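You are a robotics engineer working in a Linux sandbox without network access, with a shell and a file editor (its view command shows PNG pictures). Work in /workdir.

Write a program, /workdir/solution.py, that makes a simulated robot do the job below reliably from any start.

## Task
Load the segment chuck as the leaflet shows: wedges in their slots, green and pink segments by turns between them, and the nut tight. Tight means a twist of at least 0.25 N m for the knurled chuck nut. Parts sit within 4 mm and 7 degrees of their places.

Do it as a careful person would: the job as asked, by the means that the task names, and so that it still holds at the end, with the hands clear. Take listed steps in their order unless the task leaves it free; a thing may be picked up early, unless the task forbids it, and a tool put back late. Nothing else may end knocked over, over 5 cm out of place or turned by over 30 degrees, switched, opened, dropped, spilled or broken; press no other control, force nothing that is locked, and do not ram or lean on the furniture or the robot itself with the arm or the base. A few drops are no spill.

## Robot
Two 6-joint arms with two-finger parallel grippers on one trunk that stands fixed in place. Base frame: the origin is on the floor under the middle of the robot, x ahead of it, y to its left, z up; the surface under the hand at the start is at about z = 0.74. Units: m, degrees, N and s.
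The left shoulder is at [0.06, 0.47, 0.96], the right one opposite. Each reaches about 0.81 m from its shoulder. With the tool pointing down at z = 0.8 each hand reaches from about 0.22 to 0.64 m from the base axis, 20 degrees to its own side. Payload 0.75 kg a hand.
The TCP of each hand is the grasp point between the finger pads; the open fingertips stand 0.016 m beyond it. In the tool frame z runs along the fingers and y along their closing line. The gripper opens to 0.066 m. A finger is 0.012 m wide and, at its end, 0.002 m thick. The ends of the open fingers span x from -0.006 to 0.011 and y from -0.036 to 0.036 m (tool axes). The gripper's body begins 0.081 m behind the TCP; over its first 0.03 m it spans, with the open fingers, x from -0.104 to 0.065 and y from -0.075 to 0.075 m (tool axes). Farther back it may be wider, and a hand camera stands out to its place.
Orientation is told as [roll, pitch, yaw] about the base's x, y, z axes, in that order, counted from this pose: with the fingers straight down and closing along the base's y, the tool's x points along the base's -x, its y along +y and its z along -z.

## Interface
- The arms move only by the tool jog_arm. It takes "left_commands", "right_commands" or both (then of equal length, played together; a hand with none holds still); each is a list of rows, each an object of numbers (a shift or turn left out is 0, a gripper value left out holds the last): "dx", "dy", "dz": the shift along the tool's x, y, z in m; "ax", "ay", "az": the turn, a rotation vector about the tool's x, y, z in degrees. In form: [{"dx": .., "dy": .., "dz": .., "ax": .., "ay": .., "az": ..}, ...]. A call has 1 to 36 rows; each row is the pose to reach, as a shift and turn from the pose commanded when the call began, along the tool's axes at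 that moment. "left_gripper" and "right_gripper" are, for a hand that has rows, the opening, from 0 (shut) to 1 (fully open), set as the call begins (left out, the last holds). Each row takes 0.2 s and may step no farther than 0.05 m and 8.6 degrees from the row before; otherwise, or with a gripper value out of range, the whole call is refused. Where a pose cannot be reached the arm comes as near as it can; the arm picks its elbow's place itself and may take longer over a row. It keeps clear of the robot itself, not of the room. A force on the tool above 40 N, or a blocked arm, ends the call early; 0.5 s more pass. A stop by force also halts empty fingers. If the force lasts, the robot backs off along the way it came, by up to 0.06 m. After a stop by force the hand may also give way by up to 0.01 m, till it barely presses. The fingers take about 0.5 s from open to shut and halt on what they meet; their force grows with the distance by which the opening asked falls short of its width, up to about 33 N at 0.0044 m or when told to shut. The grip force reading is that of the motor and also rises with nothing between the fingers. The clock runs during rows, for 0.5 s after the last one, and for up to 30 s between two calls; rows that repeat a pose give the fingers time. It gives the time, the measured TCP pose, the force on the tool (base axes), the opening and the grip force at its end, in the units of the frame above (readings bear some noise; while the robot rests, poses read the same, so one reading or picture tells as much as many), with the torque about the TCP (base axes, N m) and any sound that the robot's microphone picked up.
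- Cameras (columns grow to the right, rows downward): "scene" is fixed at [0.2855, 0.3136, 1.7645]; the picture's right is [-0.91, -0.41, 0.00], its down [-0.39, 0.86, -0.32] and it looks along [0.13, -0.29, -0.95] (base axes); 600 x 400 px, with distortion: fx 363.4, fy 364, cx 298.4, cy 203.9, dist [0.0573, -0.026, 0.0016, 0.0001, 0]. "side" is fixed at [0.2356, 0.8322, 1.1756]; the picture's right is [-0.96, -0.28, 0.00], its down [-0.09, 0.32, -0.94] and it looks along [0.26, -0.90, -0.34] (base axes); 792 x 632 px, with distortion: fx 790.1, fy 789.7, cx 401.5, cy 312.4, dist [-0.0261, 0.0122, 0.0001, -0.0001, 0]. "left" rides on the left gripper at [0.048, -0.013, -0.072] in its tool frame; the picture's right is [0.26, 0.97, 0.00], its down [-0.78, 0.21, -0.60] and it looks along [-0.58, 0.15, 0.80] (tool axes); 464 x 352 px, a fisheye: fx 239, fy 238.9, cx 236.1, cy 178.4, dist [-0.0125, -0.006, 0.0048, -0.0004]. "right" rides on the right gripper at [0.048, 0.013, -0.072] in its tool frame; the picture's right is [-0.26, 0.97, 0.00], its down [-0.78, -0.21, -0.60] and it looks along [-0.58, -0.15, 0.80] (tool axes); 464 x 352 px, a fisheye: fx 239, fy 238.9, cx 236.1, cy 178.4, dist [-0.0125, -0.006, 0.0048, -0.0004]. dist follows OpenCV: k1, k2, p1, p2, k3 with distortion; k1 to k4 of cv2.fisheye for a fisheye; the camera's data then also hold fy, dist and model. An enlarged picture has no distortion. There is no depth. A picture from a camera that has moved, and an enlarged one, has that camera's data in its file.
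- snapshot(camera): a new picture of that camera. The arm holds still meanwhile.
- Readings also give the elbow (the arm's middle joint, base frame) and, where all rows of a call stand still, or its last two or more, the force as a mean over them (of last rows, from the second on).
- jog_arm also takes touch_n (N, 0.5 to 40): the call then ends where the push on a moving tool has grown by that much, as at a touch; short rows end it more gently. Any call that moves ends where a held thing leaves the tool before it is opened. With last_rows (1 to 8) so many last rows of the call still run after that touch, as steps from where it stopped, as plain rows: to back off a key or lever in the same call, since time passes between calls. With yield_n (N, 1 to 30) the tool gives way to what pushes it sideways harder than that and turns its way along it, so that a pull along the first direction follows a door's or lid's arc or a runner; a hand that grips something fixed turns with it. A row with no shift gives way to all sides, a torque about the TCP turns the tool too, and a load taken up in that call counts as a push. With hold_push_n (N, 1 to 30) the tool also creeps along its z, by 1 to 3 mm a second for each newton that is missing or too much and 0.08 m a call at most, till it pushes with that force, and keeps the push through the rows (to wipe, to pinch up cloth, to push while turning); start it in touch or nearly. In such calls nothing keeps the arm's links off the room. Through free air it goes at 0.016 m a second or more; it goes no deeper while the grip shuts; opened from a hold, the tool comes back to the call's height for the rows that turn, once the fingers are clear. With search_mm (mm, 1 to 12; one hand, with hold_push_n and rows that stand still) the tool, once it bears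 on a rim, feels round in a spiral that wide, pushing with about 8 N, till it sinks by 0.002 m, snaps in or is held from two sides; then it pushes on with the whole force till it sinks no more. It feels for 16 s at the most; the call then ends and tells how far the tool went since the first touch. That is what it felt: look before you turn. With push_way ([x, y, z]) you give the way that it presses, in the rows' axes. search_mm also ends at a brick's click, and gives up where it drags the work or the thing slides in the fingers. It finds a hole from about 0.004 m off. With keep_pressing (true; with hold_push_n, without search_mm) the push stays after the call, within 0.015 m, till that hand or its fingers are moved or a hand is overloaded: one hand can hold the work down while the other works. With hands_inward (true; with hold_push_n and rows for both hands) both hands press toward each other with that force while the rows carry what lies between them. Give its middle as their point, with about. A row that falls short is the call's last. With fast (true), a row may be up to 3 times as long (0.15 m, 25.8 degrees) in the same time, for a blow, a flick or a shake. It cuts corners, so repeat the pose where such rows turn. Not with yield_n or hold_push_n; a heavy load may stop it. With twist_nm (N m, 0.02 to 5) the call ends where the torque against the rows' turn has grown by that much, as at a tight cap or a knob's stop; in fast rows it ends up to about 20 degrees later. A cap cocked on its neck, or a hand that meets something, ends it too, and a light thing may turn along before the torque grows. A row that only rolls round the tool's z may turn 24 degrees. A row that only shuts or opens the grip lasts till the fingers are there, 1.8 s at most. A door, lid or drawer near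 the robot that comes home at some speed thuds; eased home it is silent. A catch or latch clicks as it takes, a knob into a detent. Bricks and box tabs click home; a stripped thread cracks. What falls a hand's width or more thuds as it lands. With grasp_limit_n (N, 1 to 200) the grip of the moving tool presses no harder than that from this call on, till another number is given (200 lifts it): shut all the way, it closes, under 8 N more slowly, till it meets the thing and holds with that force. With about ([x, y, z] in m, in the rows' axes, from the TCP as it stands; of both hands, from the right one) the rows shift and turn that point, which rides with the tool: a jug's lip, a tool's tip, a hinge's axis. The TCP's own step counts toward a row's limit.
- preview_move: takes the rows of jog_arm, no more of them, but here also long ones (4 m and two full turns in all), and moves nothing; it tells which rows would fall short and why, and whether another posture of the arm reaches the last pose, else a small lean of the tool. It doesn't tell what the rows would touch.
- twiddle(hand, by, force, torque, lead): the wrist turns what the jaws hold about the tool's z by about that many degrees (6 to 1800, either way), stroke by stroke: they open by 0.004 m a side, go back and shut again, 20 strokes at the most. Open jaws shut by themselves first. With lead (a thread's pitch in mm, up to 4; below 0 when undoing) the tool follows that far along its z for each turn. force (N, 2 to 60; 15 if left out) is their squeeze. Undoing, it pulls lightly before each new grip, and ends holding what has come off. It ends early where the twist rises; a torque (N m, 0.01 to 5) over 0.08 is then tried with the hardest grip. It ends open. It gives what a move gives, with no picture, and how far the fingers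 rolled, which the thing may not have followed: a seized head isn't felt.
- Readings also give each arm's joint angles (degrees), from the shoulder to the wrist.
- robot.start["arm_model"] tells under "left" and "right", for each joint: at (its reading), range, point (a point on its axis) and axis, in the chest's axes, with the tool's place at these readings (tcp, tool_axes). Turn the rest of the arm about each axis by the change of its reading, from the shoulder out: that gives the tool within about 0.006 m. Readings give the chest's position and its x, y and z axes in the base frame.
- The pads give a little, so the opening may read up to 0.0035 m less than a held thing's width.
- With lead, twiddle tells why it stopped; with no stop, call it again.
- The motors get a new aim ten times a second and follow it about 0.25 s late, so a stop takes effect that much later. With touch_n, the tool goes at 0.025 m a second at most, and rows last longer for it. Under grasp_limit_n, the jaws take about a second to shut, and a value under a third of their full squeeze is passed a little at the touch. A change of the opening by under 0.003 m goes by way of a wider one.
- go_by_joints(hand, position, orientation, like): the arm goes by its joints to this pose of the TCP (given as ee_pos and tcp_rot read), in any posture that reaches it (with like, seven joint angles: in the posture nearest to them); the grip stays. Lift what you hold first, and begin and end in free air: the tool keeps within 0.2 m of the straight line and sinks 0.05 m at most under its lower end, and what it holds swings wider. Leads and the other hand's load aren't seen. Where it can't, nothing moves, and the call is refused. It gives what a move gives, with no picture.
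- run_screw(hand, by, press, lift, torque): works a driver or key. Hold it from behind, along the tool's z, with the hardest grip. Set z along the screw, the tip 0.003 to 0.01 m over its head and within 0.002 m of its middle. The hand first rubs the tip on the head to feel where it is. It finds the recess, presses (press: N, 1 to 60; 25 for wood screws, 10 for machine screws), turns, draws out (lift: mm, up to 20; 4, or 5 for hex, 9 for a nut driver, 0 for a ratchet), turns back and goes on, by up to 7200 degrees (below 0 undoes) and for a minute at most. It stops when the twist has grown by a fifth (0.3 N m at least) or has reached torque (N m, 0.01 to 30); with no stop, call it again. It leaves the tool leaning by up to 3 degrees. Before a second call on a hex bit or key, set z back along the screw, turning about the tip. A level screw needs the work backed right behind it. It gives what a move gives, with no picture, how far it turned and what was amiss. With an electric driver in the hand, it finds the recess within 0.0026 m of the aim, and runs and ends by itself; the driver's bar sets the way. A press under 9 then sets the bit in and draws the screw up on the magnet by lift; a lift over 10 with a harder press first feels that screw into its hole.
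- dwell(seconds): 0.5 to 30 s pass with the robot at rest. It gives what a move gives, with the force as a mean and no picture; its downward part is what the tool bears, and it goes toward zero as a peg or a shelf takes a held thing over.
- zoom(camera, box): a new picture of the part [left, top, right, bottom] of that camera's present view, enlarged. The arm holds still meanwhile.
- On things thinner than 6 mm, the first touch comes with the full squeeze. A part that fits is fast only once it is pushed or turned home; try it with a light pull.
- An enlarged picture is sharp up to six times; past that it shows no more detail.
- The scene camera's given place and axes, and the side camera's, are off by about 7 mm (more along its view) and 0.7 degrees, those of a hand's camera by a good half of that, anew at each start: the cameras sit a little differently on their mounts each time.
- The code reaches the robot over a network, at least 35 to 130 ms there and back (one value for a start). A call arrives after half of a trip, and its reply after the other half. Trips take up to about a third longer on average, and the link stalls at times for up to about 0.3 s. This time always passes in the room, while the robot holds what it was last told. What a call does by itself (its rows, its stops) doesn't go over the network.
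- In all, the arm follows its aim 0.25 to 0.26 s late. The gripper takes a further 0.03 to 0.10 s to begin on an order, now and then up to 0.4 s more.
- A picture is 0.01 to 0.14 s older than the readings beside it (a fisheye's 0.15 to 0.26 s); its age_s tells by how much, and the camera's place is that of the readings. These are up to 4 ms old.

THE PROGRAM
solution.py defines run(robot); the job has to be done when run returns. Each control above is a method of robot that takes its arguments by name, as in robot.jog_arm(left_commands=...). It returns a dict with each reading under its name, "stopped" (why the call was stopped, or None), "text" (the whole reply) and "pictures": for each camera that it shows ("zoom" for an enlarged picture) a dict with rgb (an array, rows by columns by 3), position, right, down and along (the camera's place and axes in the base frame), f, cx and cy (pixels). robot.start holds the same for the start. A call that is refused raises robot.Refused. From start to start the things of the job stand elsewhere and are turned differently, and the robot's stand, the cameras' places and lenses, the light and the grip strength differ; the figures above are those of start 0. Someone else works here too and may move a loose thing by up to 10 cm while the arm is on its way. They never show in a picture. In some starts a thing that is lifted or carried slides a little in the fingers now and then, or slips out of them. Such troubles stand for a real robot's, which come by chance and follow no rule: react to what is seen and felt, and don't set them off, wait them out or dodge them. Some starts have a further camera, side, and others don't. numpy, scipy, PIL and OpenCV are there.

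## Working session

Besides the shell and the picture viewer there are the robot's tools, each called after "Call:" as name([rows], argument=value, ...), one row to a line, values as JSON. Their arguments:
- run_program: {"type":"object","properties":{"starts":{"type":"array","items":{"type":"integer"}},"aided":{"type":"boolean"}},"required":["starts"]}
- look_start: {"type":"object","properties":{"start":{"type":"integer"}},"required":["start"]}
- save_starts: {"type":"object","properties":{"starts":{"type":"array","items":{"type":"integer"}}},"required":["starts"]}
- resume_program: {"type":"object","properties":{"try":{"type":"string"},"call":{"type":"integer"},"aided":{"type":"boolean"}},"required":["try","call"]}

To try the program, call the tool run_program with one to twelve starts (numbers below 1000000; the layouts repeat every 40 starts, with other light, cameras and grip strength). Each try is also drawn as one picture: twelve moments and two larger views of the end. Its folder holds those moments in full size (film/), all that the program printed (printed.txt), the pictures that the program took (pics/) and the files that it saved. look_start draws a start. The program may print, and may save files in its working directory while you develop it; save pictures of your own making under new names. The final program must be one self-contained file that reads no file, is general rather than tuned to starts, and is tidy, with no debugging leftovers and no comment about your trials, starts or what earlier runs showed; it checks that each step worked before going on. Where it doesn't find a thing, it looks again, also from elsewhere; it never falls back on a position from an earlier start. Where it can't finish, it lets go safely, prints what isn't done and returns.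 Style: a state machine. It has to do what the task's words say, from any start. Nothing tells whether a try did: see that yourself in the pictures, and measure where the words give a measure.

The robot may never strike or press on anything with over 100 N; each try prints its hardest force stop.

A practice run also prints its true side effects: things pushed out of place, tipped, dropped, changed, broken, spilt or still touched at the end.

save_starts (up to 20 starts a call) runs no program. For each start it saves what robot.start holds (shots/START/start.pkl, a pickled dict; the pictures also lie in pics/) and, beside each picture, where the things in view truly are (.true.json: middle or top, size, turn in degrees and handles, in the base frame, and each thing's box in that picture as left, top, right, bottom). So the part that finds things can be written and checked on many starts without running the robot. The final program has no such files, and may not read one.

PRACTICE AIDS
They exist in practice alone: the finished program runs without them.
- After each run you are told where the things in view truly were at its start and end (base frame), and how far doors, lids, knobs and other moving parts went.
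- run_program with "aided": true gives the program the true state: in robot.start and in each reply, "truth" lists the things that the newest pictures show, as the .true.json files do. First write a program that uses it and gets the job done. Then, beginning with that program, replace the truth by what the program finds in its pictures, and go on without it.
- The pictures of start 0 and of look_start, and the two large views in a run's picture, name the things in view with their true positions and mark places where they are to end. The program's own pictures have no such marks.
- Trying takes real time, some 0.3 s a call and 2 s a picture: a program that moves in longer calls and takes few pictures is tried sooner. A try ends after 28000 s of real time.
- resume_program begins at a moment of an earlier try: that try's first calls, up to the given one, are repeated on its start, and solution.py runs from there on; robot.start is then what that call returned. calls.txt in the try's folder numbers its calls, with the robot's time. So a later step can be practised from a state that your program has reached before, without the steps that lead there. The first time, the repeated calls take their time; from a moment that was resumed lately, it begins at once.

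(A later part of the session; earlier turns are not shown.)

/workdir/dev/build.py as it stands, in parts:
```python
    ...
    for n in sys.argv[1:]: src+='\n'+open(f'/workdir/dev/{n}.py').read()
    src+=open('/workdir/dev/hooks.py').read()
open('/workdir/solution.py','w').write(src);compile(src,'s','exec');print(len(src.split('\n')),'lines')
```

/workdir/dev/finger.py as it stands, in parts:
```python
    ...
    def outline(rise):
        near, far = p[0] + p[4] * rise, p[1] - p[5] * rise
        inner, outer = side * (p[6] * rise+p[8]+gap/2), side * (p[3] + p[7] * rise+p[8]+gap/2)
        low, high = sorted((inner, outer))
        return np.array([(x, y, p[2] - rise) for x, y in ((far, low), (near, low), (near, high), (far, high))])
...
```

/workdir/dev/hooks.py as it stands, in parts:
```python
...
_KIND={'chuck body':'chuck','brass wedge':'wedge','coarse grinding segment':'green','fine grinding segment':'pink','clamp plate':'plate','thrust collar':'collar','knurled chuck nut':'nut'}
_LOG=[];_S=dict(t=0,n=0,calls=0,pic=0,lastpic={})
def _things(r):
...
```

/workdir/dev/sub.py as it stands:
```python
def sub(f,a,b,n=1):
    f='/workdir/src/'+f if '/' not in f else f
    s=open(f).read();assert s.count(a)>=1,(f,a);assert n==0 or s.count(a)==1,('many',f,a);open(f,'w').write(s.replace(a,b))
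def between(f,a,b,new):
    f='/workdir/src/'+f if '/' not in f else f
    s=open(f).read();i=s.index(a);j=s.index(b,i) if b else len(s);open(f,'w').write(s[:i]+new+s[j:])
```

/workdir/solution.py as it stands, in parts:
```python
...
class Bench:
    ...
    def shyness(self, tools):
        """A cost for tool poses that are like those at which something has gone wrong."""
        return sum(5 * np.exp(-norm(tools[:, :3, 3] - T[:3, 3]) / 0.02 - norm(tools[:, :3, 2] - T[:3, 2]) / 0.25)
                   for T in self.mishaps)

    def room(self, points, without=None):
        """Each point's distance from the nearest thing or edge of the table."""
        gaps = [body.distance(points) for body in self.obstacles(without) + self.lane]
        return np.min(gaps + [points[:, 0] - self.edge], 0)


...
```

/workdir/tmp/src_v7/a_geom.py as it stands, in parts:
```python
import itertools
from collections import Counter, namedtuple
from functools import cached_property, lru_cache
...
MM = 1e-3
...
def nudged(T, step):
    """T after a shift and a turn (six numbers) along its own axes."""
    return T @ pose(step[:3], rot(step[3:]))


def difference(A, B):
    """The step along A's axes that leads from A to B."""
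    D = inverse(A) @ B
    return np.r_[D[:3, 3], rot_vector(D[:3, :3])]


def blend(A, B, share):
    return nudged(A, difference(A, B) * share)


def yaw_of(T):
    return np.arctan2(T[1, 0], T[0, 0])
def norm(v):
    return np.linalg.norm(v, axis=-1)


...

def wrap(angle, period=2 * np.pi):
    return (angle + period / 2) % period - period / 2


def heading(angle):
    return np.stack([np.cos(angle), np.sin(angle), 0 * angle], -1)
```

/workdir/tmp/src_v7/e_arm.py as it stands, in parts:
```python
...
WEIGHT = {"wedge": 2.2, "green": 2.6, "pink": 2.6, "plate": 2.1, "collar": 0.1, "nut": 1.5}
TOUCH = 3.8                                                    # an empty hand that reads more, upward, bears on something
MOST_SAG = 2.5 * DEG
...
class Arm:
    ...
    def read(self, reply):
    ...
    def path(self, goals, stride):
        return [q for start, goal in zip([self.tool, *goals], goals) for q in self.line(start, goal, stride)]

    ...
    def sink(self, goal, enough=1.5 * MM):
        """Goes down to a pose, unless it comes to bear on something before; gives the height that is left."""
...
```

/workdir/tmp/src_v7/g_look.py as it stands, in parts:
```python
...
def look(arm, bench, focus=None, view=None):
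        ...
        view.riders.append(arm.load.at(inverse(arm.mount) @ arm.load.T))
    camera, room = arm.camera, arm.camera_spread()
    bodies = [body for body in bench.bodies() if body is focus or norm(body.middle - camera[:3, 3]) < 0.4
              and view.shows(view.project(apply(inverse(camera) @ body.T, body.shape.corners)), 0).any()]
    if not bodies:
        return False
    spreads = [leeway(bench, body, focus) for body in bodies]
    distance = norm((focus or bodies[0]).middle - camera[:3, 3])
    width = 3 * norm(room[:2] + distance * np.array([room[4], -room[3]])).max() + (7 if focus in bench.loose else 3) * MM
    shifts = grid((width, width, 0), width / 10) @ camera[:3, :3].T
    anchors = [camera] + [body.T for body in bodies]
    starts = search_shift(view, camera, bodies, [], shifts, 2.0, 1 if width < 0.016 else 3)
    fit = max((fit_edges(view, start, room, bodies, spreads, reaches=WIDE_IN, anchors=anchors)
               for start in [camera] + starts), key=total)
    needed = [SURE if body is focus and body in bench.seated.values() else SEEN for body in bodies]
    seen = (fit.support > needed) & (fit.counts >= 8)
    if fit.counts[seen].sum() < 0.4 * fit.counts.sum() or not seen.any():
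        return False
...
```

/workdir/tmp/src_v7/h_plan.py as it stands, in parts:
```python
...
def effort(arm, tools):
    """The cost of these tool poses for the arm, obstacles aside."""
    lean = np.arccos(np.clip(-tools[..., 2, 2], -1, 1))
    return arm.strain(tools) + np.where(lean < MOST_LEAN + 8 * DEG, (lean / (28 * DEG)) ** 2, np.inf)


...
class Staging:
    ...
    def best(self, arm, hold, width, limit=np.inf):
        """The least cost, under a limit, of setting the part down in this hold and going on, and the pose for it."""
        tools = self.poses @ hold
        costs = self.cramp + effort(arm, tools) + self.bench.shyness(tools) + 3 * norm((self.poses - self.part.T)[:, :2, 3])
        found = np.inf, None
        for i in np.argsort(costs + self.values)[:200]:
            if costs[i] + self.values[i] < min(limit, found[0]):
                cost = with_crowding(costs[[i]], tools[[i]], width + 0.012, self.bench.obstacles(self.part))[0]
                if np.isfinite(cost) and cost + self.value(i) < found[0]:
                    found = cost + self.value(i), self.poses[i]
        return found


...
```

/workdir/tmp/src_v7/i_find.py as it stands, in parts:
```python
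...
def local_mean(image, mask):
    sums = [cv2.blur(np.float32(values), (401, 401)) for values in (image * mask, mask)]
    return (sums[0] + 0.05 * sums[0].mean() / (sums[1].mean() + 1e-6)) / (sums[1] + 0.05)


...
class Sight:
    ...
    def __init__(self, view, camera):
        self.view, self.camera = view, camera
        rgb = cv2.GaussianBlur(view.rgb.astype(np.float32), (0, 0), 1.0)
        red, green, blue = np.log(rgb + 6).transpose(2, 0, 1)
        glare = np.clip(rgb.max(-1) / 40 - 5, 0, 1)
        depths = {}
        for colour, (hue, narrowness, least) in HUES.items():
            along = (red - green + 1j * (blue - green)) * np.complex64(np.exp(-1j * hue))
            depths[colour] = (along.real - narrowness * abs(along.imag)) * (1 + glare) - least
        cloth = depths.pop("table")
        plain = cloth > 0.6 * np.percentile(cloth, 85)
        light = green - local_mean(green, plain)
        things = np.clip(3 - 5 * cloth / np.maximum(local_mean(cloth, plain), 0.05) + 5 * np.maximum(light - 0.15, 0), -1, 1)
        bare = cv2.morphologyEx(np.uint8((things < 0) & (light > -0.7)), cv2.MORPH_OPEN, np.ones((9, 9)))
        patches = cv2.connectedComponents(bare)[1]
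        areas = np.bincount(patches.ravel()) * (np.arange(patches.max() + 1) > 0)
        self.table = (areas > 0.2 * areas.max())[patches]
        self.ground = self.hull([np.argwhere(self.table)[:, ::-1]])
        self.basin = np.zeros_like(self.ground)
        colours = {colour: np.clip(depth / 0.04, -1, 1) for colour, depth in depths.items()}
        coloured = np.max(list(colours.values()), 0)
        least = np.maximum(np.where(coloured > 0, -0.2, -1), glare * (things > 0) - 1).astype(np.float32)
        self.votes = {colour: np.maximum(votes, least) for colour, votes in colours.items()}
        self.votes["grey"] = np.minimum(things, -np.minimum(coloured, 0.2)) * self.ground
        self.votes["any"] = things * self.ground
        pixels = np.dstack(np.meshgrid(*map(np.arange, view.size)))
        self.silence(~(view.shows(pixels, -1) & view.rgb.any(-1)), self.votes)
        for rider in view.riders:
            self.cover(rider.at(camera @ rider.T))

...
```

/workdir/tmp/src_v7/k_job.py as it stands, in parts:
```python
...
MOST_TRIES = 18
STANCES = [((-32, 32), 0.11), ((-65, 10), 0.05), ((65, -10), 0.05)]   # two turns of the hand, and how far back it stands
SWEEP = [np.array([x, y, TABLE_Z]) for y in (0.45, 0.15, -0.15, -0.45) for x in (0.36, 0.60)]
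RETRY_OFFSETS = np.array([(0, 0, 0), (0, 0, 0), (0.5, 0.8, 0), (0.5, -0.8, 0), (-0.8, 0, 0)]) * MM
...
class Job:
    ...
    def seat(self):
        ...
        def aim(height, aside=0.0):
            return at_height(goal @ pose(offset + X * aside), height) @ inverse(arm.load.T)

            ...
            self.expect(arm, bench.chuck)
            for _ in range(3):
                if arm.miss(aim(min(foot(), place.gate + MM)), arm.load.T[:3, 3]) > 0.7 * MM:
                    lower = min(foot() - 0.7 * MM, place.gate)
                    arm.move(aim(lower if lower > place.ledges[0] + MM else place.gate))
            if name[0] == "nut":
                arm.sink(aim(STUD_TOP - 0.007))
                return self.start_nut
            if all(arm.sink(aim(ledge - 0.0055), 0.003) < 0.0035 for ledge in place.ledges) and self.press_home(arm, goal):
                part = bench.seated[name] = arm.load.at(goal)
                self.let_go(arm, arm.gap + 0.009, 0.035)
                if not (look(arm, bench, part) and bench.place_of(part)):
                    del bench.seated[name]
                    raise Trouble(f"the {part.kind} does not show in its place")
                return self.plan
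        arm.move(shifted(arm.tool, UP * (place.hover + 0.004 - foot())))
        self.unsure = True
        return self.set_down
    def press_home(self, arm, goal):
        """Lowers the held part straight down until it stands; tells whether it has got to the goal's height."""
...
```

```bash
cd /workdir && python3 - <<'E'
import sys;sys.path.insert(0,'dev')
from sub import *
sub('a_geom.py','import itertools\n','''"""Loads the segment chuck: six wedges, green and pink segments by turns, clamp plate, collar and a tight nut.

The scene camera finds the things by colour and outline. The arms' readings are millimetres and degrees off, so
every step is guided by the hand's camera: the known shapes are fitted to the edges in its picture, which tells
where the hand truly is and how a part sits in the fingers. Class Job, at the end, is the state machine.
Lengths are in metres and angles in radians; poses are 4 x 4 matrices in the base frame unless said otherwise.
"""

import itertools
''')
sub('e_arm.py','# an empty hand that reads more, upward, bears on something','# an empty hand that reads more, upward, is in touch')
sub('g_look.py','''    width = 3 * norm(room[:2] + distance * np.array([room[4], -room[3]])).max() + (7 if focus in bench.loose else 3) * MM
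''','''    astray = norm(room[:2] + distance * np.array([room[4], -room[3]])).max()
    width = 3 * astray + (7 if focus in bench.loose else 3) * MM
''')
sub('h_plan.py','''        costs = self.cramp + effort(arm, tools) + self.bench.shyness(tools) + 3 * norm((self.poses - self.part.T)[:, :2, 3])
''','''        distances = norm((self.poses - self.part.T)[:, :2, 3])
        costs = self.cramp + effort(arm, tools) + self.bench.shyness(tools) + 3 * distances
''')
sub('i_find.py','''        things = np.clip(3 - 5 * cloth / np.maximum(local_mean(cloth, plain), 0.05) + 5 * np.maximum(light - 0.15, 0), -1, 1)
''','''        likeness = cloth / np.maximum(local_mean(cloth, plain), 0.05)
        things = np.clip(3 - 5 * likeness + 5 * np.maximum(light - 0.15, 0), -1, 1)
''')
sub('k_job.py','''STANCES = [((-32, 32), 0.11), ((-65, 10), 0.05), ((65, -10), 0.05)]   # two turns of the hand, and how far back it stands
''','''STANCES = [((-32, 32), 0.11), ((-65, 10), 0.05), ((65, -10), 0.05)]   # two turns of a hand, and how far back it stands
''')
sub('k_job.py','''            if all(arm.sink(aim(ledge - 0.0055), 0.003) < 0.0035 for ledge in place.ledges) and self.press_home(arm, goal):
''','''            entered = all(arm.sink(aim(ledge - 0.0055), 0.003) < 0.0035 for ledge in place.ledges)
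            if entered and self.press_home(arm, goal):
''')
E
awk 'length>120{print FILENAME":"FNR": "$0}' src/*.py; python3 dev/build.py final; grep -n -B3 "^# ------" solution.py | head -60; tail -c 200 solution.py | cat -A | tail -4
python3 - <<'E'
import ast,re
s=open('/workdir/solution.py').read();t=ast.parse(s)
names=[]
for n in ast.walk(t):
    if isinstance(n,(ast.FunctionDef,ast.ClassDef)): names.append(n.name)
for n in t.body:
    if isinstance(n,ast.Assign):
        for x in ast.walk(n.targets[0]):
            if isinstance(x,ast.Name): names.append(x.id)
for n in ast.walk(t):
    if isinstance(n,ast.Attribute) and isinstance(n.ctx,ast.Store): names.append(n.attr)
print([n for n in set(names) if len(re.findall(r'\b'+n+r'\b',s))<2])
E
```

```text
2214 lines
21-TABLE_Z = 0.74
22-
23-
24:# ---------------------------------------------------------------- poses
--
92-    return np.stack([np.cos(angle), np.sin(angle), 0 * angle], -1)
93-
94-
95:# ---------------------------------------------------------------- shapes
--
328-    return [Body("finger", tool @ pose((0, side * gap / 2, 0)), FINGERS[side]) for side in (-1, 1)]
329-
330-
331:# ---------------------------------------------------------------- pictures and pose fitting
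--
540-    return max(fits, key=lambda fit: fit.support.sum())
541-
542-
543:# ---------------------------------------------------------------- kinematics
--
595-        return q, slack
596-
597-
598:# ---------------------------------------------------------------- arms
--
862-        return bool(reply["stopped"])
863-
864-
865:# ---------------------------------------------------------------- the bench and the hand on it
--
1035-    return gaps.min(1), placed[..., 2].min(1) - TABLE_Z
1036-
1037-
1038:# ---------------------------------------------------------------- looking with a hand's camera
--
1137-    return True
1138-
1139-
1140:# ---------------------------------------------------------------- planning
--
1503-    return [above, over] if above[2, 3] > start[2, 3] + MM else [over]
1504-
1505-
1506:# ---------------------------------------------------------------- finding things by colour and outline
--
1777-                bench.seated[place] = part
1778-
1779-
1780:# ---------------------------------------------------------------- the job
$
def run(robot):$
    job = Job(robot)$
    job.run(job.survey)$
['wrap', 'blend']
```

```bash
cd /workdir && python3 - <<'E'
import sys;sys.path.insert(0,'dev')
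from sub import *
sub('a_geom.py','''def blend(A, B, share):
    return nudged(A, difference(A, B) * share)


''','')
sub('a_geom.py','''def wrap(angle, period=2 * np.pi):
    return (angle + period / 2) % period - period / 2


''','')
sub('/workdir/dev/hooks.py',"_LOG=[];","def wrap(angle, period=2*np.pi): return (angle+period/2)%period-period/2\n_LOG=[];")
open('dev/ld.py','a').write("\ndef wrap(angle, period=2*np.pi): return (angle+period/2)%period-period/2\n")
E
cat dev/ld.py; grep -n "blend\|wrap(" src/*.py; python3 dev/build.py final && python3 -c "import solution" && (cd dev && python3 simplan.py 0 2 2>&1 | tail -5 | cut -c1-200); cp -r src tmp/src_v8
```

```text
import glob,sys,pickle,json,os
sys.path.insert(0,'/workdir/dev')
from mont import mont
for _f in sorted(glob.glob('/workdir/src/[a-y]_*.py')): exec(compile(open(_f).read(),_f,'exec'))
np.set_printoptions(linewidth=200,suppress=True,precision=2)
KIND={'chuck body':'chuck','brass wedge':'wedge','coarse grinding segment':'green','fine grinding segment':'pink','clamp plate':'plate','thrust collar':'collar','knurled chuck nut':'nut'}
def truth(s): return [Body(KIND[t['name']],flat_pose(*t['centre'][:2],t['yaw']*DEG)) for t in json.load(open(f'/workdir/shots/{s%40}/pics/000_scene.true.json'))['things']]
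def overlay(view,camera,bodies,others=(),k=2,gamma=.7):
    im=cv2.resize((255*(view.rgb/255.)**gamma).astype(np.uint8),None,fx=k,fy=k,interpolation=cv2.INTER_CUBIC)
    for b in bodies:
        P,_,_=visible_edges(view,camera,b,list(bodies)+list(others))
        if len(P):
            for p in view.project(apply(inverse(camera)@b.T,P)):
                cv2.circle(im,tuple(int(round(x)) for x in ((p+.5)*k-.5)),1,(255,0,255) if b.kind!='finger' else (0,255,255),-1)
    return im
def rpy2R(r): return Rotation.from_euler('xyz',r,degrees=True).as_matrix()@np.diag([-1.,1,-1])
def toolof(r,a): return pose(r[a+'_ee_pos'],rpy2R(r[a+'_tcp_rot']))

def wrap(angle, period=2*np.pi): return (angle+period/2)%period-period/2
2206 lines
0 e0.26 [ 0.35 -0.01] [0.56 0.54] <pink 11> Dl32,11,17cm wR0 wR0 wR0 wR8 wR16 wR24 gL8 gL24 [gL24 w64 c26] gL24 pL8 pL16 pL24 pL8 cR0 nR0 11s
1 e0.18 [ 0.35 -0.01] [0.56 0.54] Dr8,3,8cm wR0 wR16 wR0 wR8 wR16 wR24 gL0 gL16 gL24 pL8 pL8 pL24 pL8 cR0 nR0 9s
```

Call:
run_program(starts=[300,301,302,303,304,305,306,307,308,309,310,311])

```text
start 300: the program ran to its end; ended at 787 s after 466 calls; force stops 0; side effects: none; picture: runs/027_start300/film.png
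truly, at the start (base frame, m): chuck body middle [0.4, -0.096, 0.787], turned -173.0 degrees; brass wedge middle [0.538, -0.281, 0.755], turned -22.0 degrees; coarse grinding segment middle [0.562, 0.103, 0.782], turned 32.0 degrees; brass wedge middle [0.478, -0.374, 0.755], turned 22.0 degrees; fine grinding segment middle [0.353, 0.119, 0.782], turned 174.0 degrees; brass wedge middle [0.544, -0.458, 0.755], turned -5.0 degrees; coarse grinding segment middle [0.522, 0.185, 0.782], turned -122.0 degrees; brass wedge middle [0.451, -0.304, 0.755], turned 49.0 degrees; fine grinding segment middle [0.444, 0.19, 0.782], turned -166.0 degrees; brass wedge middle [0.296, -0.296, 0.755], turned 7.0 degrees; coarse grinding segment middle [0.517, 0.264, 0.782], turned 176.0 degrees; brass wedge middle [0.438, -0.476, 0.755], turned -30.0 degrees; fine grinding segment middle [0.447, 0.312, 0.782], turned 158.0 degrees; clamp plate middle [0.31, 0.264, 0.753], turned 33.0 degrees; thrust collar middle [0.596, -0.368, 0.744], turned 23.0 degrees; knurled chuck nut middle [0.331, -0.401, 0.749], turned 73.0 degrees
truly, at the end (base frame, m): chuck body middle [0.353, -0.034, 0.787], turned -173.0 degrees; brass wedge middle [0.417, -0.027, 0.771], turned 7.0 degrees; coarse grinding segment middle [0.424, -0.065, 0.798], turned -23.0 degrees; brass wedge middle [0.29, -0.043, 0.771], turned -173.0 degrees; fine grinding segment middle [0.363, -0.111, 0.798], turned -83.0 degrees; brass wedge middle [0.379, 0.025, 0.771], turned 67.0 degrees; coarse grinding segment middle [0.293, -0.082, 0.798], turned -143.0 degrees; brass wedge middle [0.315, 0.018, 0.771], turned 127.0 degrees; fine grinding segment middle [0.282, -0.005, 0.798], turned 157.0 degrees; brass wedge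 middle [0.392, -0.086, 0.771], turned -53.0 degrees; coarse grinding segment middle [0.344, 0.042, 0.798], turned 97.0 degrees; brass wedge middle [0.329, -0.093, 0.771], turned -113.0 degrees; fine grinding segment middle [0.415, 0.012, 0.798], turned 37.0 degrees; clamp plate middle [0.353, -0.035, 0.799], turned 136.0 degrees; thrust collar middle [0.353, -0.034, 0.816], turned -14.0 degrees; knurled chuck nut middle [0.353, -0.034, 0.83], turned 118.0 degrees
Done: the nut is tight at 0.49 N m.

start 301: the program ran to its end; ended at 829 s after 514 calls; force stops 0; side effects: none; picture: runs/027_start301/film.png
truly, at the start (base frame, m): chuck body middle [0.444, -0.088, 0.787], turned 111.0 degrees; brass wedge middle [0.559, -0.293, 0.755], turned 59.0 degrees; coarse grinding segment middle [0.621, 0.053, 0.782], turned -168.0 degrees; brass wedge middle [0.637, -0.348, 0.755], turned -143.0 degrees; fine grinding segment middle [0.479, 0.101, 0.782], turned -176.0 degrees; brass wedge middle [0.59, -0.478, 0.755], turned -1.0 degrees; coarse grinding segment middle [0.592, 0.16, 0.782], turned -171.0 degrees; brass wedge middle [0.455, -0.284, 0.755], turned 10.0 degrees; fine grinding segment middle [0.535, 0.195, 0.782], turned 168.0 degrees; brass wedge middle [0.462, -0.366, 0.755], turned 7.0 degrees; coarse grinding segment middle [0.609, 0.245, 0.782], turned -91.0 degrees; brass wedge middle [0.492, -0.426, 0.755], turned -29.0 degrees; fine grinding segment middle [0.34, 0.296, 0.782], turned 154.0 degrees; clamp plate middle [0.365, 0.148, 0.753], turned 28.0 degrees; thrust collar middle [0.358, -0.523, 0.744], turned 54.0 degrees; knurled chuck nut middle [0.31, -0.358, 0.749], turned -164.0 degrees
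truly, at the end (base frame, m): chuck body middle [0.355, -0.028, 0.787], turned 112.0 degrees; brass wedge middle [0.396, 0.022, 0.771], turned 52.0 degrees; coarse grinding segment middle [0.417, -0.075, 0.798], turned -38.0 degrees; brass wedge middle [0.379, -0.087, 0.771], turned -68.0 degrees; fine grinding segment middle [0.295, 0.02, 0.798], turned 142.0 degrees; brass wedge middle [0.332, 0.032, 0.771], turned 111.0 degrees; coarse grinding segment middle [0.284, -0.057, 0.798], turned -159.0 degrees; brass wedge middle [0.419, -0.037, 0.771], turned -8.0 degrees; fine grinding segment middle [0.345, -0.104, 0.798], turned -99.0 degrees; brass wedge middle [0.293, -0.019, 0.771], turned 172.0 degrees; coarse grinding segment middle [0.368, 0.048, 0.798], turned 82.0 degrees; brass wedge middle [0.316, -0.078, 0.771], turned -128.0 degrees; fine grinding segment middle [0.428, 0.0, 0.798], turned 22.0 degrees; clamp plate middle [0.356, -0.027, 0.799], turned 62.0 degrees; thrust collar middle [0.356, -0.027, 0.816], turned -113.0 degrees; knurled chuck nut middle [0.355, -0.028, 0.83], turned 30.0 degrees
Done: the nut is tight at 0.46 N m.

start 302: the program ran to its end; ended at 886 s after 573 calls; force stops 0; side effects: none; picture: runs/027_start302/film.png
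truly, at the start (base frame, m): chuck body middle [0.456, -0.005, 0.787], turned -28.0 degrees; brass wedge middle [0.642, -0.165, 0.755], turned 121.0 degrees; coarse grinding segment middle [0.529, 0.181, 0.782], turned -174.0 degrees; brass wedge middle [0.623, -0.277, 0.755], turned 33.0 degrees; fine grinding segment middle [0.451, 0.191, 0.782], turned -167.0 degrees; brass wedge middle [0.504, -0.4, 0.755], turned -16.0 degrees; coarse grinding segment middle [0.545, 0.263, 0.782], turned 39.0 degrees; brass wedge middle [0.471, -0.201, 0.755], turned -7.0 degrees; fine grinding segment middle [0.485, 0.278, 0.782], turned -179.0 degrees; brass wedge middle [0.56, -0.296, 0.755], turned 94.0 degrees; coarse grinding segment middle [0.687, 0.387, 0.782], turned -177.0 degrees; brass wedge middle [0.473, -0.338, 0.755], turned 21.0 degrees; fine grinding segment middle [0.485, 0.406, 0.782], turned -144.0 degrees; clamp plate middle [0.358, 0.405, 0.753], turned -31.0 degrees; thrust collar middle [0.321, -0.283, 0.744], turned -131.0 degrees; knurled chuck nut middle [0.386, -0.2, 0.749], turned 84.0 degrees
truly, at the end (base frame, m): chuck body middle [0.352, -0.017, 0.787], turned -28.0 degrees; brass wedge middle [0.408, 0.017, 0.771], turned 31.0 degrees; coarse grinding segment middle [0.317, -0.085, 0.798], turned -118.0 degrees; brass wedge middle [0.35, 0.047, 0.771], turned 93.0 degrees; fine grinding segment middle [0.275, -0.019, 0.798], turned -178.0 degrees; brass wedge middle [0.355, -0.081, 0.771], turned -88.0 degrees; coarse grinding segment middle [0.43, -0.015, 0.798], turned 2.0 degrees; brass wedge middle [0.409, -0.047, 0.771], turned -28.0 degrees; fine grinding segment middle [0.391, 0.051, 0.798], turned 61.0 degrees; brass wedge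 middle [0.298, -0.05, 0.771], turned -148.0 degrees; coarse grinding segment middle [0.312, 0.048, 0.798], turned 122.0 degrees; brass wedge middle [0.296, 0.014, 0.771], turned 152.0 degrees; fine grinding segment middle [0.393, -0.082, 0.798], turned -58.0 degrees; clamp plate middle [0.353, -0.016, 0.799], turned 149.0 degrees; thrust collar middle [0.353, -0.016, 0.816], turned 0.0 degrees; knurled chuck nut middle [0.352, -0.017, 0.83], turned -72.0 degrees
Trouble: the right arm stopped in row 8 (right hand): the held thing left the tool; the commanded pose is now the measured one.
Done: the nut is tight at 0.42 N m.

start 303: the program ran to its end; ended at 950 s after 599 calls; force stops 0; side effects: none; picture: runs/027_start303/film.png
truly, at the start (base frame, m): chuck body middle [0.546, -0.062, 0.787], turned -84.0 degrees; brass wedge middle [0.603, -0.256, 0.755], turned -27.0 degrees; coarse grinding segment middle [0.661, 0.132, 0.782], turned 178.0 degrees; brass wedge middle [0.678, -0.27, 0.755], turned 2.0 degrees; fine grinding segment middle [0.496, 0.148, 0.782], turned 151.0 degrees; brass wedge middle [0.64, -0.438, 0.755], turned 14.0 degrees; coarse grinding segment middle [0.566, 0.211, 0.782], turned 166.0 degrees; brass wedge middle [0.393, -0.224, 0.755], turned 14.0 degrees; fine grinding segment middle [0.501, 0.234, 0.782], turned 178.0 degrees; brass wedge middle [0.501, -0.335, 0.755], turned -45.0 degrees; coarse grinding segment middle [0.682, 0.269, 0.782], turned -159.0 degrees; brass wedge middle [0.605, -0.344, 0.755], turned -34.0 degrees; fine grinding segment middle [0.567, 0.344, 0.782], turned 86.0 degrees; clamp plate middle [0.35, 0.182, 0.753], turned 38.0 degrees; thrust collar middle [0.692,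 -0.17, 0.744], turned -16.0 degrees; knurled chuck nut middle [0.381, -0.332, 0.749], turned 99.0 degrees
truly, at the end (base frame, m): chuck body middle [0.389, -0.026, 0.787], turned -81.0 degrees; brass wedge middle [0.379, 0.036, 0.771], turned 99.0 degrees; coarse grinding segment middle [0.466, -0.014, 0.798], turned 9.0 degrees; brass wedge middle [0.439, 0.013, 0.771], turned 39.0 degrees; fine grinding segment middle [0.439, -0.086, 0.798], turned -49.0 degrees; brass wedge middle [0.329, -0.004, 0.771], turned 159.0 degrees; coarse grinding segment middle [0.34, 0.033, 0.798], turned 129.0 degrees; brass wedge middle [0.399, -0.09, 0.771], turned -81.0 degrees; fine grinding segment middle [0.313, -0.04, 0.798], turned -171.0 degrees; brass wedge middle [0.339, -0.067, 0.771], turned -141.0 degrees; coarse grinding segment middle [0.362, -0.099, 0.798], turned -111.0 degrees; brass wedge middle [0.449, -0.049, 0.771], turned -20.0 degrees; fine grinding segment middle [0.418, 0.045, 0.798], turned 69.0 degrees; clamp plate middle [0.389, -0.027, 0.799], turned 103.0 degrees; thrust collar middle [0.39, -0.026, 0.816], turned 37.0 degrees; knurled chuck nut middle [0.389, -0.026, 0.83], turned 91.0 degrees
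Trouble: the right arm stopped in row 8 (right hand): the held thing left the tool; the commanded pose is now the measured one.
Trouble: the wedge does not show as it should.
Done: the nut is tight at 0.44 N m.

start 304: the program ran to its end; ended at 1175 s after 747 calls; force stops 0; side effects: none; picture: runs/027_start304/film.png
truly, at the start (base frame, m): chuck body middle [0.436, -0.047, 0.787], turned -94.0 degrees; brass wedge middle [0.537, -0.242, 0.755], turned -40.0 degrees; coarse grinding segment middle [0.529, 0.172, 0.782], turned 179.0 degrees; brass wedge middle [0.571, -0.308, 0.755], turned -7.0 degrees; fine grinding segment middle [0.444, 0.13, 0.782], turned 160.0 degrees; brass wedge middle [0.555, -0.425, 0.755], turned 36.0 degrees; coarse grinding segment middle [0.644, 0.219, 0.782], turned 92.0 degrees; brass wedge middle [0.375, -0.223, 0.755], turned -88.0 degrees; fine grinding segment middle [0.437, 0.224, 0.782], turned 166.0 degrees; brass wedge middle [0.456, -0.271, 0.755], turned 59.0 degrees; coarse grinding segment middle [0.55, 0.264, 0.782], turned -161.0 degrees; brass wedge middle [0.472, -0.379, 0.755], turned 20.0 degrees; fine grinding segment middle [0.476, 0.365, 0.782], turned -162.0 degrees; clamp plate middle [0.29, 0.193, 0.753], turned -123.0 degrees; thrust collar middle [0.343, -0.287, 0.744], turned -16.0 degrees; knurled chuck nut middle [0.356, -0.362, 0.749], turned 101.0 degrees
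truly, at the end (base frame, m): chuck body middle [0.354, -0.009, 0.787], turned -89.0 degrees; brass wedge middle [0.409, 0.023, 0.771], turned 31.0 degrees; coarse grinding segment middle [0.318, -0.078, 0.798], turned -119.0 degrees; brass wedge middle [0.353, 0.055, 0.771], turned 91.0 degrees; fine grinding segment middle [0.394, -0.076, 0.798], turned -58.0 degrees; brass wedge middle [0.41, -0.041, 0.771], turned -29.0 degrees; coarse grinding segment middle [0.431, -0.009, 0.798], turned 1.0 degrees; brass wedge middle [0.356, -0.073, 0.771], turned -89.0 degrees; fine grinding segment middle [0.393, 0.057, 0.798], turned 61.0 degrees; brass wedge middle [0.297, 0.022, 0.771], turned 151.0 degrees; coarse grinding segment middle [0.314, 0.056, 0.798], turned 121.0 degrees; brass wedge middle [0.299, -0.043, 0.771], turned -149.0 degrees; fine grinding segment middle [0.277, -0.012, 0.798], turned -179.0 degrees; clamp plate middle [0.353, -0.01, 0.799], turned -27.0 degrees; thrust collar middle [0.353, -0.01, 0.816], turned -83.0 degrees; knurled chuck nut middle [0.354, -0.009, 0.83], turned -136.0 degrees
Trouble: the wedge does not show as it should.
Trouble: the right arm stopped in row 11 (right hand): the held thing left the tool; the commanded pose is now the measured one.
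Trouble: the right arm stopped in row 6 (right hand): the held thing left the tool; the commanded pose is now the measured one.
Done: the nut is tight at 0.35 N m.

start 305: the program ran to its end; ended at 1148 s after 702 calls; force stops 0; side effects: none; picture: runs/027_start305/film.png
truly, at the start (base frame, m): chuck body middle [0.419, -0.104, 0.787], turned 131.0 degrees; brass wedge middle [0.576, -0.299, 0.755], turned -16.0 degrees; coarse grinding segment middle [0.634, 0.105, 0.782], turned 156.0 degrees; brass wedge middle [0.569, -0.37, 0.755], turned 36.0 degrees; fine grinding segment middle [0.423, 0.093, 0.782], turned 171.0 degrees; brass wedge middle [0.608, -0.482, 0.755], turned 16.0 degrees; coarse grinding segment middle [0.505, 0.091, 0.782], turned -6.0 degrees; brass wedge middle [0.476, -0.276, 0.755], turned 6.0 degrees; fine grinding segment middle [0.347, 0.092, 0.782], turned 157.0 degrees; brass wedge middle [0.378, -0.335, 0.755], turned 24.0 degrees; coarse grinding segment middle [0.697, 0.243, 0.782], turned 146.0 degrees; brass wedge middle [0.492, -0.472, 0.755], turned 41.0 degrees; fine grinding segment middle [0.554, 0.21, 0.782], turned 179.0 degrees; clamp plate middle [0.388, 0.205, 0.753], turned 88.0 degrees; thrust collar middle [0.33, -0.476, 0.744], turned -74.0 degrees; knurled chuck nut middle [0.297, -0.386, 0.749], turned 97.0 degrees
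truly, at the end (base frame, m): chuck body middle [0.357, -0.049, 0.787], turned 134.0 degrees; brass wedge middle [0.419, -0.033, 0.771], turned 14.0 degrees; coarse grinding segment middle [0.375, -0.124, 0.798], turned -76.0 degrees; brass wedge middle [0.313, -0.002, 0.771], turned 134.0 degrees; fine grinding segment middle [0.339, 0.026, 0.798], turned 103.0 degrees; brass wedge middle [0.375, 0.013, 0.771], turned 73.0 degrees; coarse grinding segment middle [0.413, 0.005, 0.798], turned 44.0 degrees; brass wedge middle [0.295, -0.064, 0.771], turned -166.0 degrees; fine grinding segment middle [0.431, -0.069, 0.798], turned -16.0 degrees; brass wedge middle [0.401, -0.095, 0.771], turned -46.0 degrees; coarse grinding segment middle [0.282, -0.027, 0.798], turned 165.0 degrees; brass wedge middle [0.339, -0.111, 0.771], turned -106.0 degrees; fine grinding segment middle [0.302, -0.103, 0.798], turned -137.0 degrees; clamp plate middle [0.357, -0.049, 0.799], turned 118.0 degrees; thrust collar middle [0.357, -0.048, 0.816], turned 112.0 degrees; knurled chuck nut middle [0.357, -0.049, 0.83], turned -77.0 degrees
Trouble: the wedge does not show as it should.
Trouble: the right arm stopped in row 8 (right hand): the held thing left the tool; the commanded pose is now the measured one.
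Trouble: the right arm stopped in row 21 (right hand): the held thing left the tool; the commanded pose is now the measured one.
Done: the nut is tight at 0.48 N m.

start 306: the program ran to its end; ended at 1108 s after 702 calls; force stops 0; side effects: none; picture: runs/027_start306/film.png
truly, at the start (base frame, m): chuck body middle [0.552, -0.092, 0.787], turned -70.0 degrees; brass wedge middle [0.591, -0.295, 0.755], turned 124.0 degrees; coarse grinding segment middle [0.571, 0.103, 0.782], turned -155.0 degrees; brass wedge middle [0.613, -0.359, 0.755], turned 3.0 degrees; fine grinding segment middle [0.5, 0.088, 0.782], turned -159.0 degrees; brass wedge middle [0.601, -0.469, 0.755], turned 149.0 degrees; coarse grinding segment middle [0.608, 0.187, 0.782], turned 154.0 degrees; brass wedge middle [0.367, -0.152, 0.755], turned 34.0 degrees; fine grinding segment middle [0.633, 0.09, 0.782], turned 180.0 degrees; brass wedge middle [0.479, -0.364, 0.755], turned 106.0 degrees; coarse grinding segment middle [0.525, 0.221, 0.782], turned -108.0 degrees; brass wedge middle [0.485, -0.471, 0.755], turned 30.0 degrees; fine grinding segment middle [0.576, 0.344, 0.782], turned -180.0 degrees; clamp plate middle [0.371, 0.274, 0.753], turned 137.0 degrees; thrust collar middle [0.335, 0.062, 0.744], turned 10.0 degrees; knurled chuck nut middle [0.383, -0.401, 0.749], turned 113.0 degrees
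truly, at the end (base frame, m): chuck body middle [0.393, -0.012, 0.787], turned -67.0 degrees; brass wedge middle [0.418, -0.07, 0.771], turned -67.0 degrees; coarse grinding segment middle [0.322, -0.043, 0.798], turned -157.0 degrees; brass wedge middle [0.432, 0.039, 0.771], turned 53.0 degrees; fine grinding segment middle [0.331, 0.034, 0.798], turned 143.0 degrees; brass wedge middle [0.355, -0.063, 0.771], turned -127.0 degrees; coarse grinding segment middle [0.456, -0.057, 0.798], turned -36.0 degrees; brass wedge middle [0.367, 0.047, 0.771], turned 114.0 degrees; fine grinding segment middle [0.384, -0.088, 0.798], turned -97.0 degrees; brass wedge middle [0.457, -0.019, 0.771], turned -6.0 degrees; coarse grinding segment middle [0.403, 0.064, 0.798], turned 83.0 degrees; brass wedge middle [0.329, -0.004, 0.771], turned 173.0 degrees; fine grinding segment middle [0.464, 0.019, 0.798], turned 23.0 degrees; clamp plate middle [0.393, -0.013, 0.799], turned 32.0 degrees; thrust collar middle [0.393, -0.013, 0.816], turned 91.0 degrees; knurled chuck nut middle [0.393, -0.012, 0.83], turned -53.0 degrees
Trouble: the left arm stopped in row 9 (left hand): the held thing left the tool; the commanded pose is now the measured one.
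Trouble: the left arm stopped in row 10 (left hand): the held thing left the tool; the commanded pose is now the measured one.
Done: the nut is tight at 0.38 N m.

start 307: the program ran to its end; ended at 896 s after 562 calls; force stops 0; side effects: none; picture: runs/027_start307/film.png
truly, at the start (base frame, m): chuck body middle [0.437, -0.044, 0.787], turned 90.0 degrees; brass wedge middle [0.601, -0.224, 0.755], turned -20.0 degrees; coarse grinding segment middle [0.508, 0.145, 0.782], turned -177.0 degrees; brass wedge middle [0.537, -0.299, 0.755], turned -40.0 degrees; fine grinding segment middle [0.424, 0.126, 0.782], turned 156.0 degrees; brass wedge middle [0.562, -0.393, 0.755], turned 6.0 degrees; coarse grinding segment middle [0.581, 0.133, 0.782], turned -162.0 degrees; brass wedge middle [0.466, -0.196, 0.755], turned 16.0 degrees; fine grinding segment middle [0.424, 0.231, 0.782], turned 155.0 degrees; brass wedge middle [0.343, -0.185, 0.755], turned -91.0 degrees; coarse grinding segment middle [0.545, 0.344, 0.782], turned -36.0 degrees; brass wedge middle [0.455, -0.293, 0.755], turned 18.0 degrees; fine grinding segment middle [0.464, 0.32, 0.782], turned 175.0 degrees; clamp plate middle [0.318, 0.286, 0.753], turned 179.0 degrees; thrust collar middle [0.588, -0.095, 0.744], turned -9.0 degrees; knurled chuck nut middle [0.336, -0.295, 0.749], turned 102.0 degrees
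truly, at the end (base frame, m): chuck body middle [0.337, -0.007, 0.787], turned 94.0 degrees; brass wedge middle [0.391, 0.028, 0.771], turned 34.0 degrees; coarse grinding segment middle [0.295, 0.056, 0.798], turned 124.0 degrees; brass wedge middle [0.333, 0.057, 0.771], turned 94.0 degrees; fine grinding segment middle [0.381, -0.071, 0.798], turned -56.0 degrees; brass wedge middle [0.395, -0.036, 0.771], turned -26.0 degrees; coarse grinding segment middle [0.305, -0.078, 0.798], turned -116.0 degrees; brass wedge middle [0.343, -0.071, 0.771], turned -85.0 degrees; fine grinding segment middle [0.372, 0.061, 0.798], turned 65.0 degrees; brass wedge middle [0.28, 0.021, 0.771], turned 154.0 degrees; coarse grinding segment middle [0.414, -0.002, 0.798], turned 4.0 degrees; brass wedge middle [0.285, -0.044, 0.771], turned -146.0 degrees; fine grinding segment middle [0.26, -0.014, 0.798], turned -176.0 degrees; clamp plate middle [0.338, -0.008, 0.799], turned -118.0 degrees; thrust collar middle [0.338, -0.007, 0.816], turned 10.0 degrees; knurled chuck nut middle [0.337, -0.007, 0.83], turned 139.0 degrees
Trouble: the left arm stopped in row 6 (left hand): the held thing left the tool; the commanded pose is now the measured one.
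Done: the nut is tight at 0.42 N m.

start 308: the program ran to its end; ended at 846 s after 501 calls; force stops 0; side effects: none; picture: runs/027_start308/film.png
truly, at the start (base frame, m): chuck body middle [0.443, -0.014, 0.787], turned 93.0 degrees; brass wedge middle [0.499, -0.19, 0.755], turned -37.0 degrees; coarse grinding segment middle [0.51, 0.17, 0.782], turned 25.0 degrees; brass wedge middle [0.492, -0.264, 0.755], turned -32.0 degrees; fine grinding segment middle [0.355, 0.154, 0.782], turned 159.0 degrees; brass wedge middle [0.596, -0.356, 0.755], turned 18.0 degrees; coarse grinding segment middle [0.533, 0.278, 0.782], turned -158.0 degrees; brass wedge middle [0.42, -0.203, 0.755], turned 112.0 degrees; fine grinding segment middle [0.421, 0.297, 0.782], turned 157.0 degrees; brass wedge middle [0.287, -0.236, 0.755], turned 10.0 degrees; coarse grinding segment middle [0.539, 0.408, 0.782], turned 177.0 degrees; brass wedge middle [0.476, -0.326, 0.755], turned 21.0 degrees; fine grinding segment middle [0.456, 0.393, 0.782], turned -154.0 degrees; clamp plate middle [0.299, 0.318, 0.753], turned 166.0 degrees; thrust collar middle [0.262, -0.176, 0.744], turned 26.0 degrees; knurled chuck nut middle [0.328, -0.34, 0.749], turned 53.0 degrees
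truly, at the end (base frame, m): chuck body middle [0.356, -0.025, 0.787], turned 92.0 degrees; brass wedge middle [0.411, 0.008, 0.771], turned 32.0 degrees; coarse grinding segment middle [0.433, -0.023, 0.798], turned 2.0 degrees; brass wedge middle [0.412, -0.055, 0.771], turned -27.0 degrees; fine grinding segment middle [0.398, -0.09, 0.798], turned -58.0 degrees; brass wedge middle [0.354, 0.039, 0.771], turned 93.0 degrees; coarse grinding segment middle [0.319, -0.094, 0.798], turned -119.0 degrees; brass wedge middle [0.299, 0.006, 0.771], turned 152.0 degrees; fine grinding segment middle [0.393, 0.043, 0.798], turned 62.0 degrees; brass wedge middle [0.358, -0.089, 0.771], turned -88.0 degrees; coarse grinding segment middle [0.315, 0.041, 0.798], turned 122.0 degrees; brass wedge middle [0.302, -0.059, 0.771], turned -148.0 degrees; fine grinding segment middle [0.279, -0.029, 0.798], turned -178.0 degrees; clamp plate middle [0.355, -0.026, 0.799], turned -108.0 degrees; thrust collar middle [0.355, -0.025, 0.816], turned -125.0 degrees; knurled chuck nut middle [0.356, -0.025, 0.83], turned -26.0 degrees
Done: the nut is tight at 0.45 N m.

start 309: the program ran to its end; ended at 818 s after 519 calls; force stops 0; side effects: none; picture: runs/027_start309/film.png
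truly, at the start (base frame, m): chuck body middle [0.487, -0.066, 0.787], turned -13.0 degrees; brass wedge middle [0.534, -0.245, 0.755], turned -12.0 degrees; coarse grinding segment middle [0.563, 0.146, 0.782], turned 150.0 degrees; brass wedge middle [0.644, -0.235, 0.755], turned -64.0 degrees; fine grinding segment middle [0.409, 0.134, 0.782], turned 167.0 degrees; brass wedge middle [0.623, -0.336, 0.755], turned 21.0 degrees; coarse grinding segment middle [0.555, 0.248, 0.782], turned -145.0 degrees; brass wedge middle [0.42, -0.255, 0.755], turned -35.0 degrees; fine grinding segment middle [0.479, 0.261, 0.782], turned -4.0 degrees; brass wedge middle [0.467, -0.321, 0.755], turned -7.0 degrees; coarse grinding segment middle [0.595, 0.371, 0.782], turned 172.0 degrees; brass wedge middle [0.309, -0.256, 0.755], turned -131.0 degrees; fine grinding segment middle [0.515, 0.402, 0.782], turned 172.0 degrees; clamp plate middle [0.354, 0.262, 0.753], turned 2.0 degrees; thrust collar middle [0.307, -0.083, 0.744], turned -166.0 degrees; knurled chuck nut middle [0.324, -0.337, 0.749], turned 50.0 degrees
truly, at the end (base frame, m): chuck body middle [0.348, -0.014, 0.787], turned -10.0 degrees; brass wedge middle [0.411, -0.026, 0.771], turned -11.0 degrees; coarse grinding segment middle [0.289, 0.036, 0.798], turned 141.0 degrees; brass wedge middle [0.39, 0.035, 0.771], turned 49.0 degrees; fine grinding segment middle [0.276, -0.041, 0.798], turned -160.0 degrees; brass wedge middle [0.327, 0.047, 0.771], turned 109.0 degrees; coarse grinding segment middle [0.335, -0.09, 0.798], turned -100.0 degrees; brass wedge middle [0.286, -0.002, 0.771], turned 171.0 degrees; fine grinding segment middle [0.406, -0.064, 0.798], turned -40.0 degrees; brass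 wedge middle [0.369, -0.074, 0.771], turned -70.0 degrees; coarse grinding segment middle [0.422, 0.011, 0.798], turned 20.0 degrees; brass wedge middle [0.307, -0.062, 0.771], turned -130.0 degrees; fine grinding segment middle [0.362, 0.061, 0.798], turned 79.0 degrees; clamp plate middle [0.348, -0.014, 0.799], turned 31.0 degrees; thrust collar middle [0.348, -0.013, 0.816], turned -53.0 degrees; knurled chuck nut middle [0.348, -0.014, 0.83], turned -106.0 degrees
Done: the nut is tight at 0.43 N m.

start 310: the program ran to its end; ended at 1262 s after 851 calls; force stops 22, the hardest at 52 N; side effects: none; picture: runs/027_start310/film.png
truly, at the start (base frame, m): chuck body middle [0.525, 0.027, 0.787], turned -99.0 degrees; brass wedge middle [0.594, -0.168, 0.755], turned -17.0 degrees; coarse grinding segment middle [0.623, 0.213, 0.782], turned 176.0 degrees; brass wedge middle [0.559, -0.28, 0.755], turned -26.0 degrees; fine grinding segment middle [0.498, 0.195, 0.782], turned 149.0 degrees; brass wedge middle [0.624, -0.38, 0.755], turned 15.0 degrees; coarse grinding segment middle [0.596, 0.306, 0.782], turned -179.0 degrees; brass wedge middle [0.34, -0.137, 0.755], turned 3.0 degrees; fine grinding segment middle [0.46, 0.297, 0.782], turned 178.0 degrees; brass wedge middle [0.421, -0.246, 0.755], turned -21.0 degrees; coarse grinding segment middle [0.651, 0.36, 0.782], turned -17.0 degrees; brass wedge middle [0.412, -0.361, 0.755], turned -158.0 degrees; fine grinding segment middle [0.519, 0.281, 0.782], turned -156.0 degrees; clamp plate middle [0.357, 0.262, 0.753], turned -162.0 degrees; thrust collar middle [0.36, 0.023, 0.744], turned -109.0 degrees; knurled chuck nut middle [0.327, -0.335, 0.749], turned 104.0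 degrees
truly, at the end (base frame, m): chuck body middle [0.354, -0.001, 0.787], turned -103.0 degrees; brass wedge middle [0.368, 0.061, 0.771], turned 77.0 degrees; coarse grinding segment middle [0.279, 0.015, 0.798], turned 167.0 degrees; brass wedge middle [0.307, 0.042, 0.771], turned 138.0 degrees; fine grinding segment middle [0.429, -0.02, 0.798], turned -13.0 degrees; brass wedge middle [0.416, 0.017, 0.771], turned 16.0 degrees; coarse grinding segment middle [0.408, 0.054, 0.798], turned 47.0 degrees; brass wedge middle [0.293, -0.021, 0.771], turned -163.0 degrees; fine grinding segment middle [0.302, -0.059, 0.798], turned -133.0 degrees; brass wedge middle [0.4, -0.045, 0.771], turned -43.0 degrees; coarse grinding segment middle [0.377, -0.075, 0.798], turned -73.0 degrees; brass wedge middle [0.34, -0.063, 0.771], turned -102.0 degrees; fine grinding segment middle [0.331, 0.072, 0.798], turned 108.0 degrees; clamp plate middle [0.353, -0.001, 0.799], turned 118.0 degrees; thrust collar middle [0.303, 0.167, 0.744], turned -121.0 degrees; knurled chuck nut middle [0.327, -0.335, 0.749], turned 104.0 degrees
is now the measured one.
Trouble: the left arm stopped in row 4 (left hand): the force on the tool passed its limit at 48 N (the readings are from after the stop); the commanded pose is now the measured one.
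Trouble: the left arm stopped in row 4 (left hand): the force on the tool passed its limit at 49 N (the readings are from after the stop); the commanded pose is now the measured one.
Trouble: the left arm stopped in row 4 (left hand): the force on the tool passed its limit at 45 N (the readings are from after the stop); the commanded pose is now the measured one.
Trouble: the left arm stopped in row 3 (left hand): the force on the tool passed its limit at 43 N (the readings are from after the stop); the commanded pose is now the measured one.
Trouble: the left arm stopped in row 4 (left hand): the force on the tool passed its limit at 52 N (the readings are from after the stop); the commanded pose is now the measured one.
Trouble: the left arm stopped in row 4 (left hand): the force on the tool passed its limit at 47 N (the readings are from after the stop); the commanded pose is now the measured one.
Trouble: the left arm stopped in row 4 (left hand): the force on the tool passed its limit at 46 N (the readings are from after the stop); the commanded pose is now the measured one.
Trouble: the left arm stopped in row 3 (left hand): the force on the tool passed its limit at 43 N (the readings are from after the stop); the commanded pose is now the measured one.
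Trouble: the left arm stopped in row 4 (left hand): the force on the tool passed its limit at 46 N (the readings are from after the stop); the commanded pose is now the measured one.
Trouble: the left arm stopped in row 4 (left hand): the force on the tool passed its limit at 48 N (the readings are from after the stop); the commanded pose is now the measured one.
Trouble: the left arm stopped in row 3 (left hand): the force on the tool passed its limit at 46 N (the readings are from after the stop); the commanded pose is now the measured one.
Trouble: the left arm stopped in row 4 (left hand): the force on the tool passed its limit at 44 N (the readings are from after the stop); the commanded pose is now the measured one.
Trouble: the left arm stopped in row 3 (left hand): the force on the tool passed its limit at 47 N (the readings are from after the stop); the commanded pose is now the measured one.
Not done: 1 collar not in place, 1 nut not in place, nut not tight, not every seat is confirmed

start 311: the program ran to its end; ended at 980 s after 604 calls; force stops 0; side effects: none; picture: runs/027_start311/film.png
truly, at the start (base frame, m): chuck body middle [0.458, -0.003, 0.787], turned 104.0 degrees; brass wedge middle [0.665, -0.189, 0.755], turned 9.0 degrees; coarse grinding segment middle [0.625, 0.225, 0.782], turned 169.0 degrees; brass wedge middle [0.632, -0.248, 0.755], turned 26.0 degrees; fine grinding segment middle [0.414, 0.171, 0.782], turned 163.0 degrees; brass wedge middle [0.638, -0.315, 0.755], turned 1.0 degrees; coarse grinding segment middle [0.544, 0.203, 0.782], turned 134.0 degrees; brass wedge middle [0.492, -0.202, 0.755], turned -10.0 degrees; fine grinding segment middle [0.514, 0.3, 0.782], turned -176.0 degrees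; brass wedge middle [0.498, -0.28, 0.755], turned 53.0 degrees; coarse grinding segment middle [0.591, 0.384, 0.782], turned 170.0 degrees; brass wedge middle [0.599, -0.37, 0.755], turned -29.0 degrees; fine grinding segment middle [0.481, 0.407, 0.782], turned 174.0 degrees; clamp plate middle [0.363, 0.372, 0.753], turned -97.0 degrees; thrust collar middle [0.366, -0.176, 0.744], turned 32.0 degrees; knurled chuck nut middle [0.418, -0.262, 0.749], turned 146.0 degrees
truly, at the end (base frame, m): chuck body middle [0.395, -0.019, 0.787], turned 102.0 degrees; brass wedge middle [0.443, 0.024, 0.771], turned 41.0 degrees; coarse grinding segment middle [0.37, -0.092, 0.798], turned -108.0 degrees; brass wedge middle [0.456, -0.038, 0.771], turned -17.0 degrees; fine grinding segment middle [0.319, -0.035, 0.798], turned -168.0 degrees; brass wedge middle [0.381, 0.044, 0.771], turned 102.0 degrees; coarse grinding segment middle [0.471, -0.003, 0.798], turned 12.0 degrees; brass wedge middle [0.347, -0.06, 0.771], turned -138.0 degrees; fine grinding segment middle [0.448, -0.075, 0.798], turned -48.0 degrees; brass wedge middle [0.334, 0.001, 0.771], turned 162.0 degrees; coarse grinding segment middle [0.343, 0.038, 0.798], turned 132.0 degrees; brass wedge middle [0.407, -0.082, 0.771], turned -78.0 degrees; fine grinding segment middle [0.42, 0.054, 0.798], turned 71.0 degrees; clamp plate middle [0.395, -0.019, 0.799], turned -44.0 degrees; thrust collar middle [0.395, -0.018, 0.816], turned -25.0 degrees; knurled chuck nut middle [0.395, -0.019, 0.83], turned -178.0 degrees
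Done: the nut is tight at 0.45 N m.
```

```bash
cd /workdir/runs/027_start310; ls; ls pics | wc -l; cut -c1-150 printed.txt | head -8; wc -l calls.txt; grep -n -i "stop" calls.txt | head -5 | cut -c1-250; sed -n 1,3p calls.txt | cut -c1-300
```

```text
calls.txt
film
film.png
pics
printed.txt
solution.py
566
Trouble: the right arm stopped in row 26 (right hand): the held thing left the tool; the commanded pose is now the measured one.
Trouble: the left arm stopped in row 7 (left hand): the force on the tool passed its limit at 47 N (the readings are from after the stop); the command
Trouble: the left arm stopped in row 5 (left hand): the force on the tool passed its limit at 40 N (the readings are from after the stop); the command
Trouble: the left arm stopped in row 4 (left hand): the force on the tool passed its limit at 44 N (the readings are from after the stop); the command
Trouble: the left arm stopped in row 3 (left hand): the force on the tool passed its limit at 45 N (the readings are from after the stop); the command
Trouble: the left arm stopped in row 4 (left hand): the force on the tool passed its limit at 46 N (the readings are from after the stop); the command
Trouble: the left arm stopped in row 4 (left hand): the force on the tool passed its limit at 44 N (the readings are from after the stop); the command
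Trouble: the left arm stopped in row 4 (left hand): the force on the tool passed its limit at 46 N (the readings are from after the stop); the command
851 calls.txt
1 3.7 s jog_arm
2 7.7 s jog_arm
3 7.8 s zoom
```

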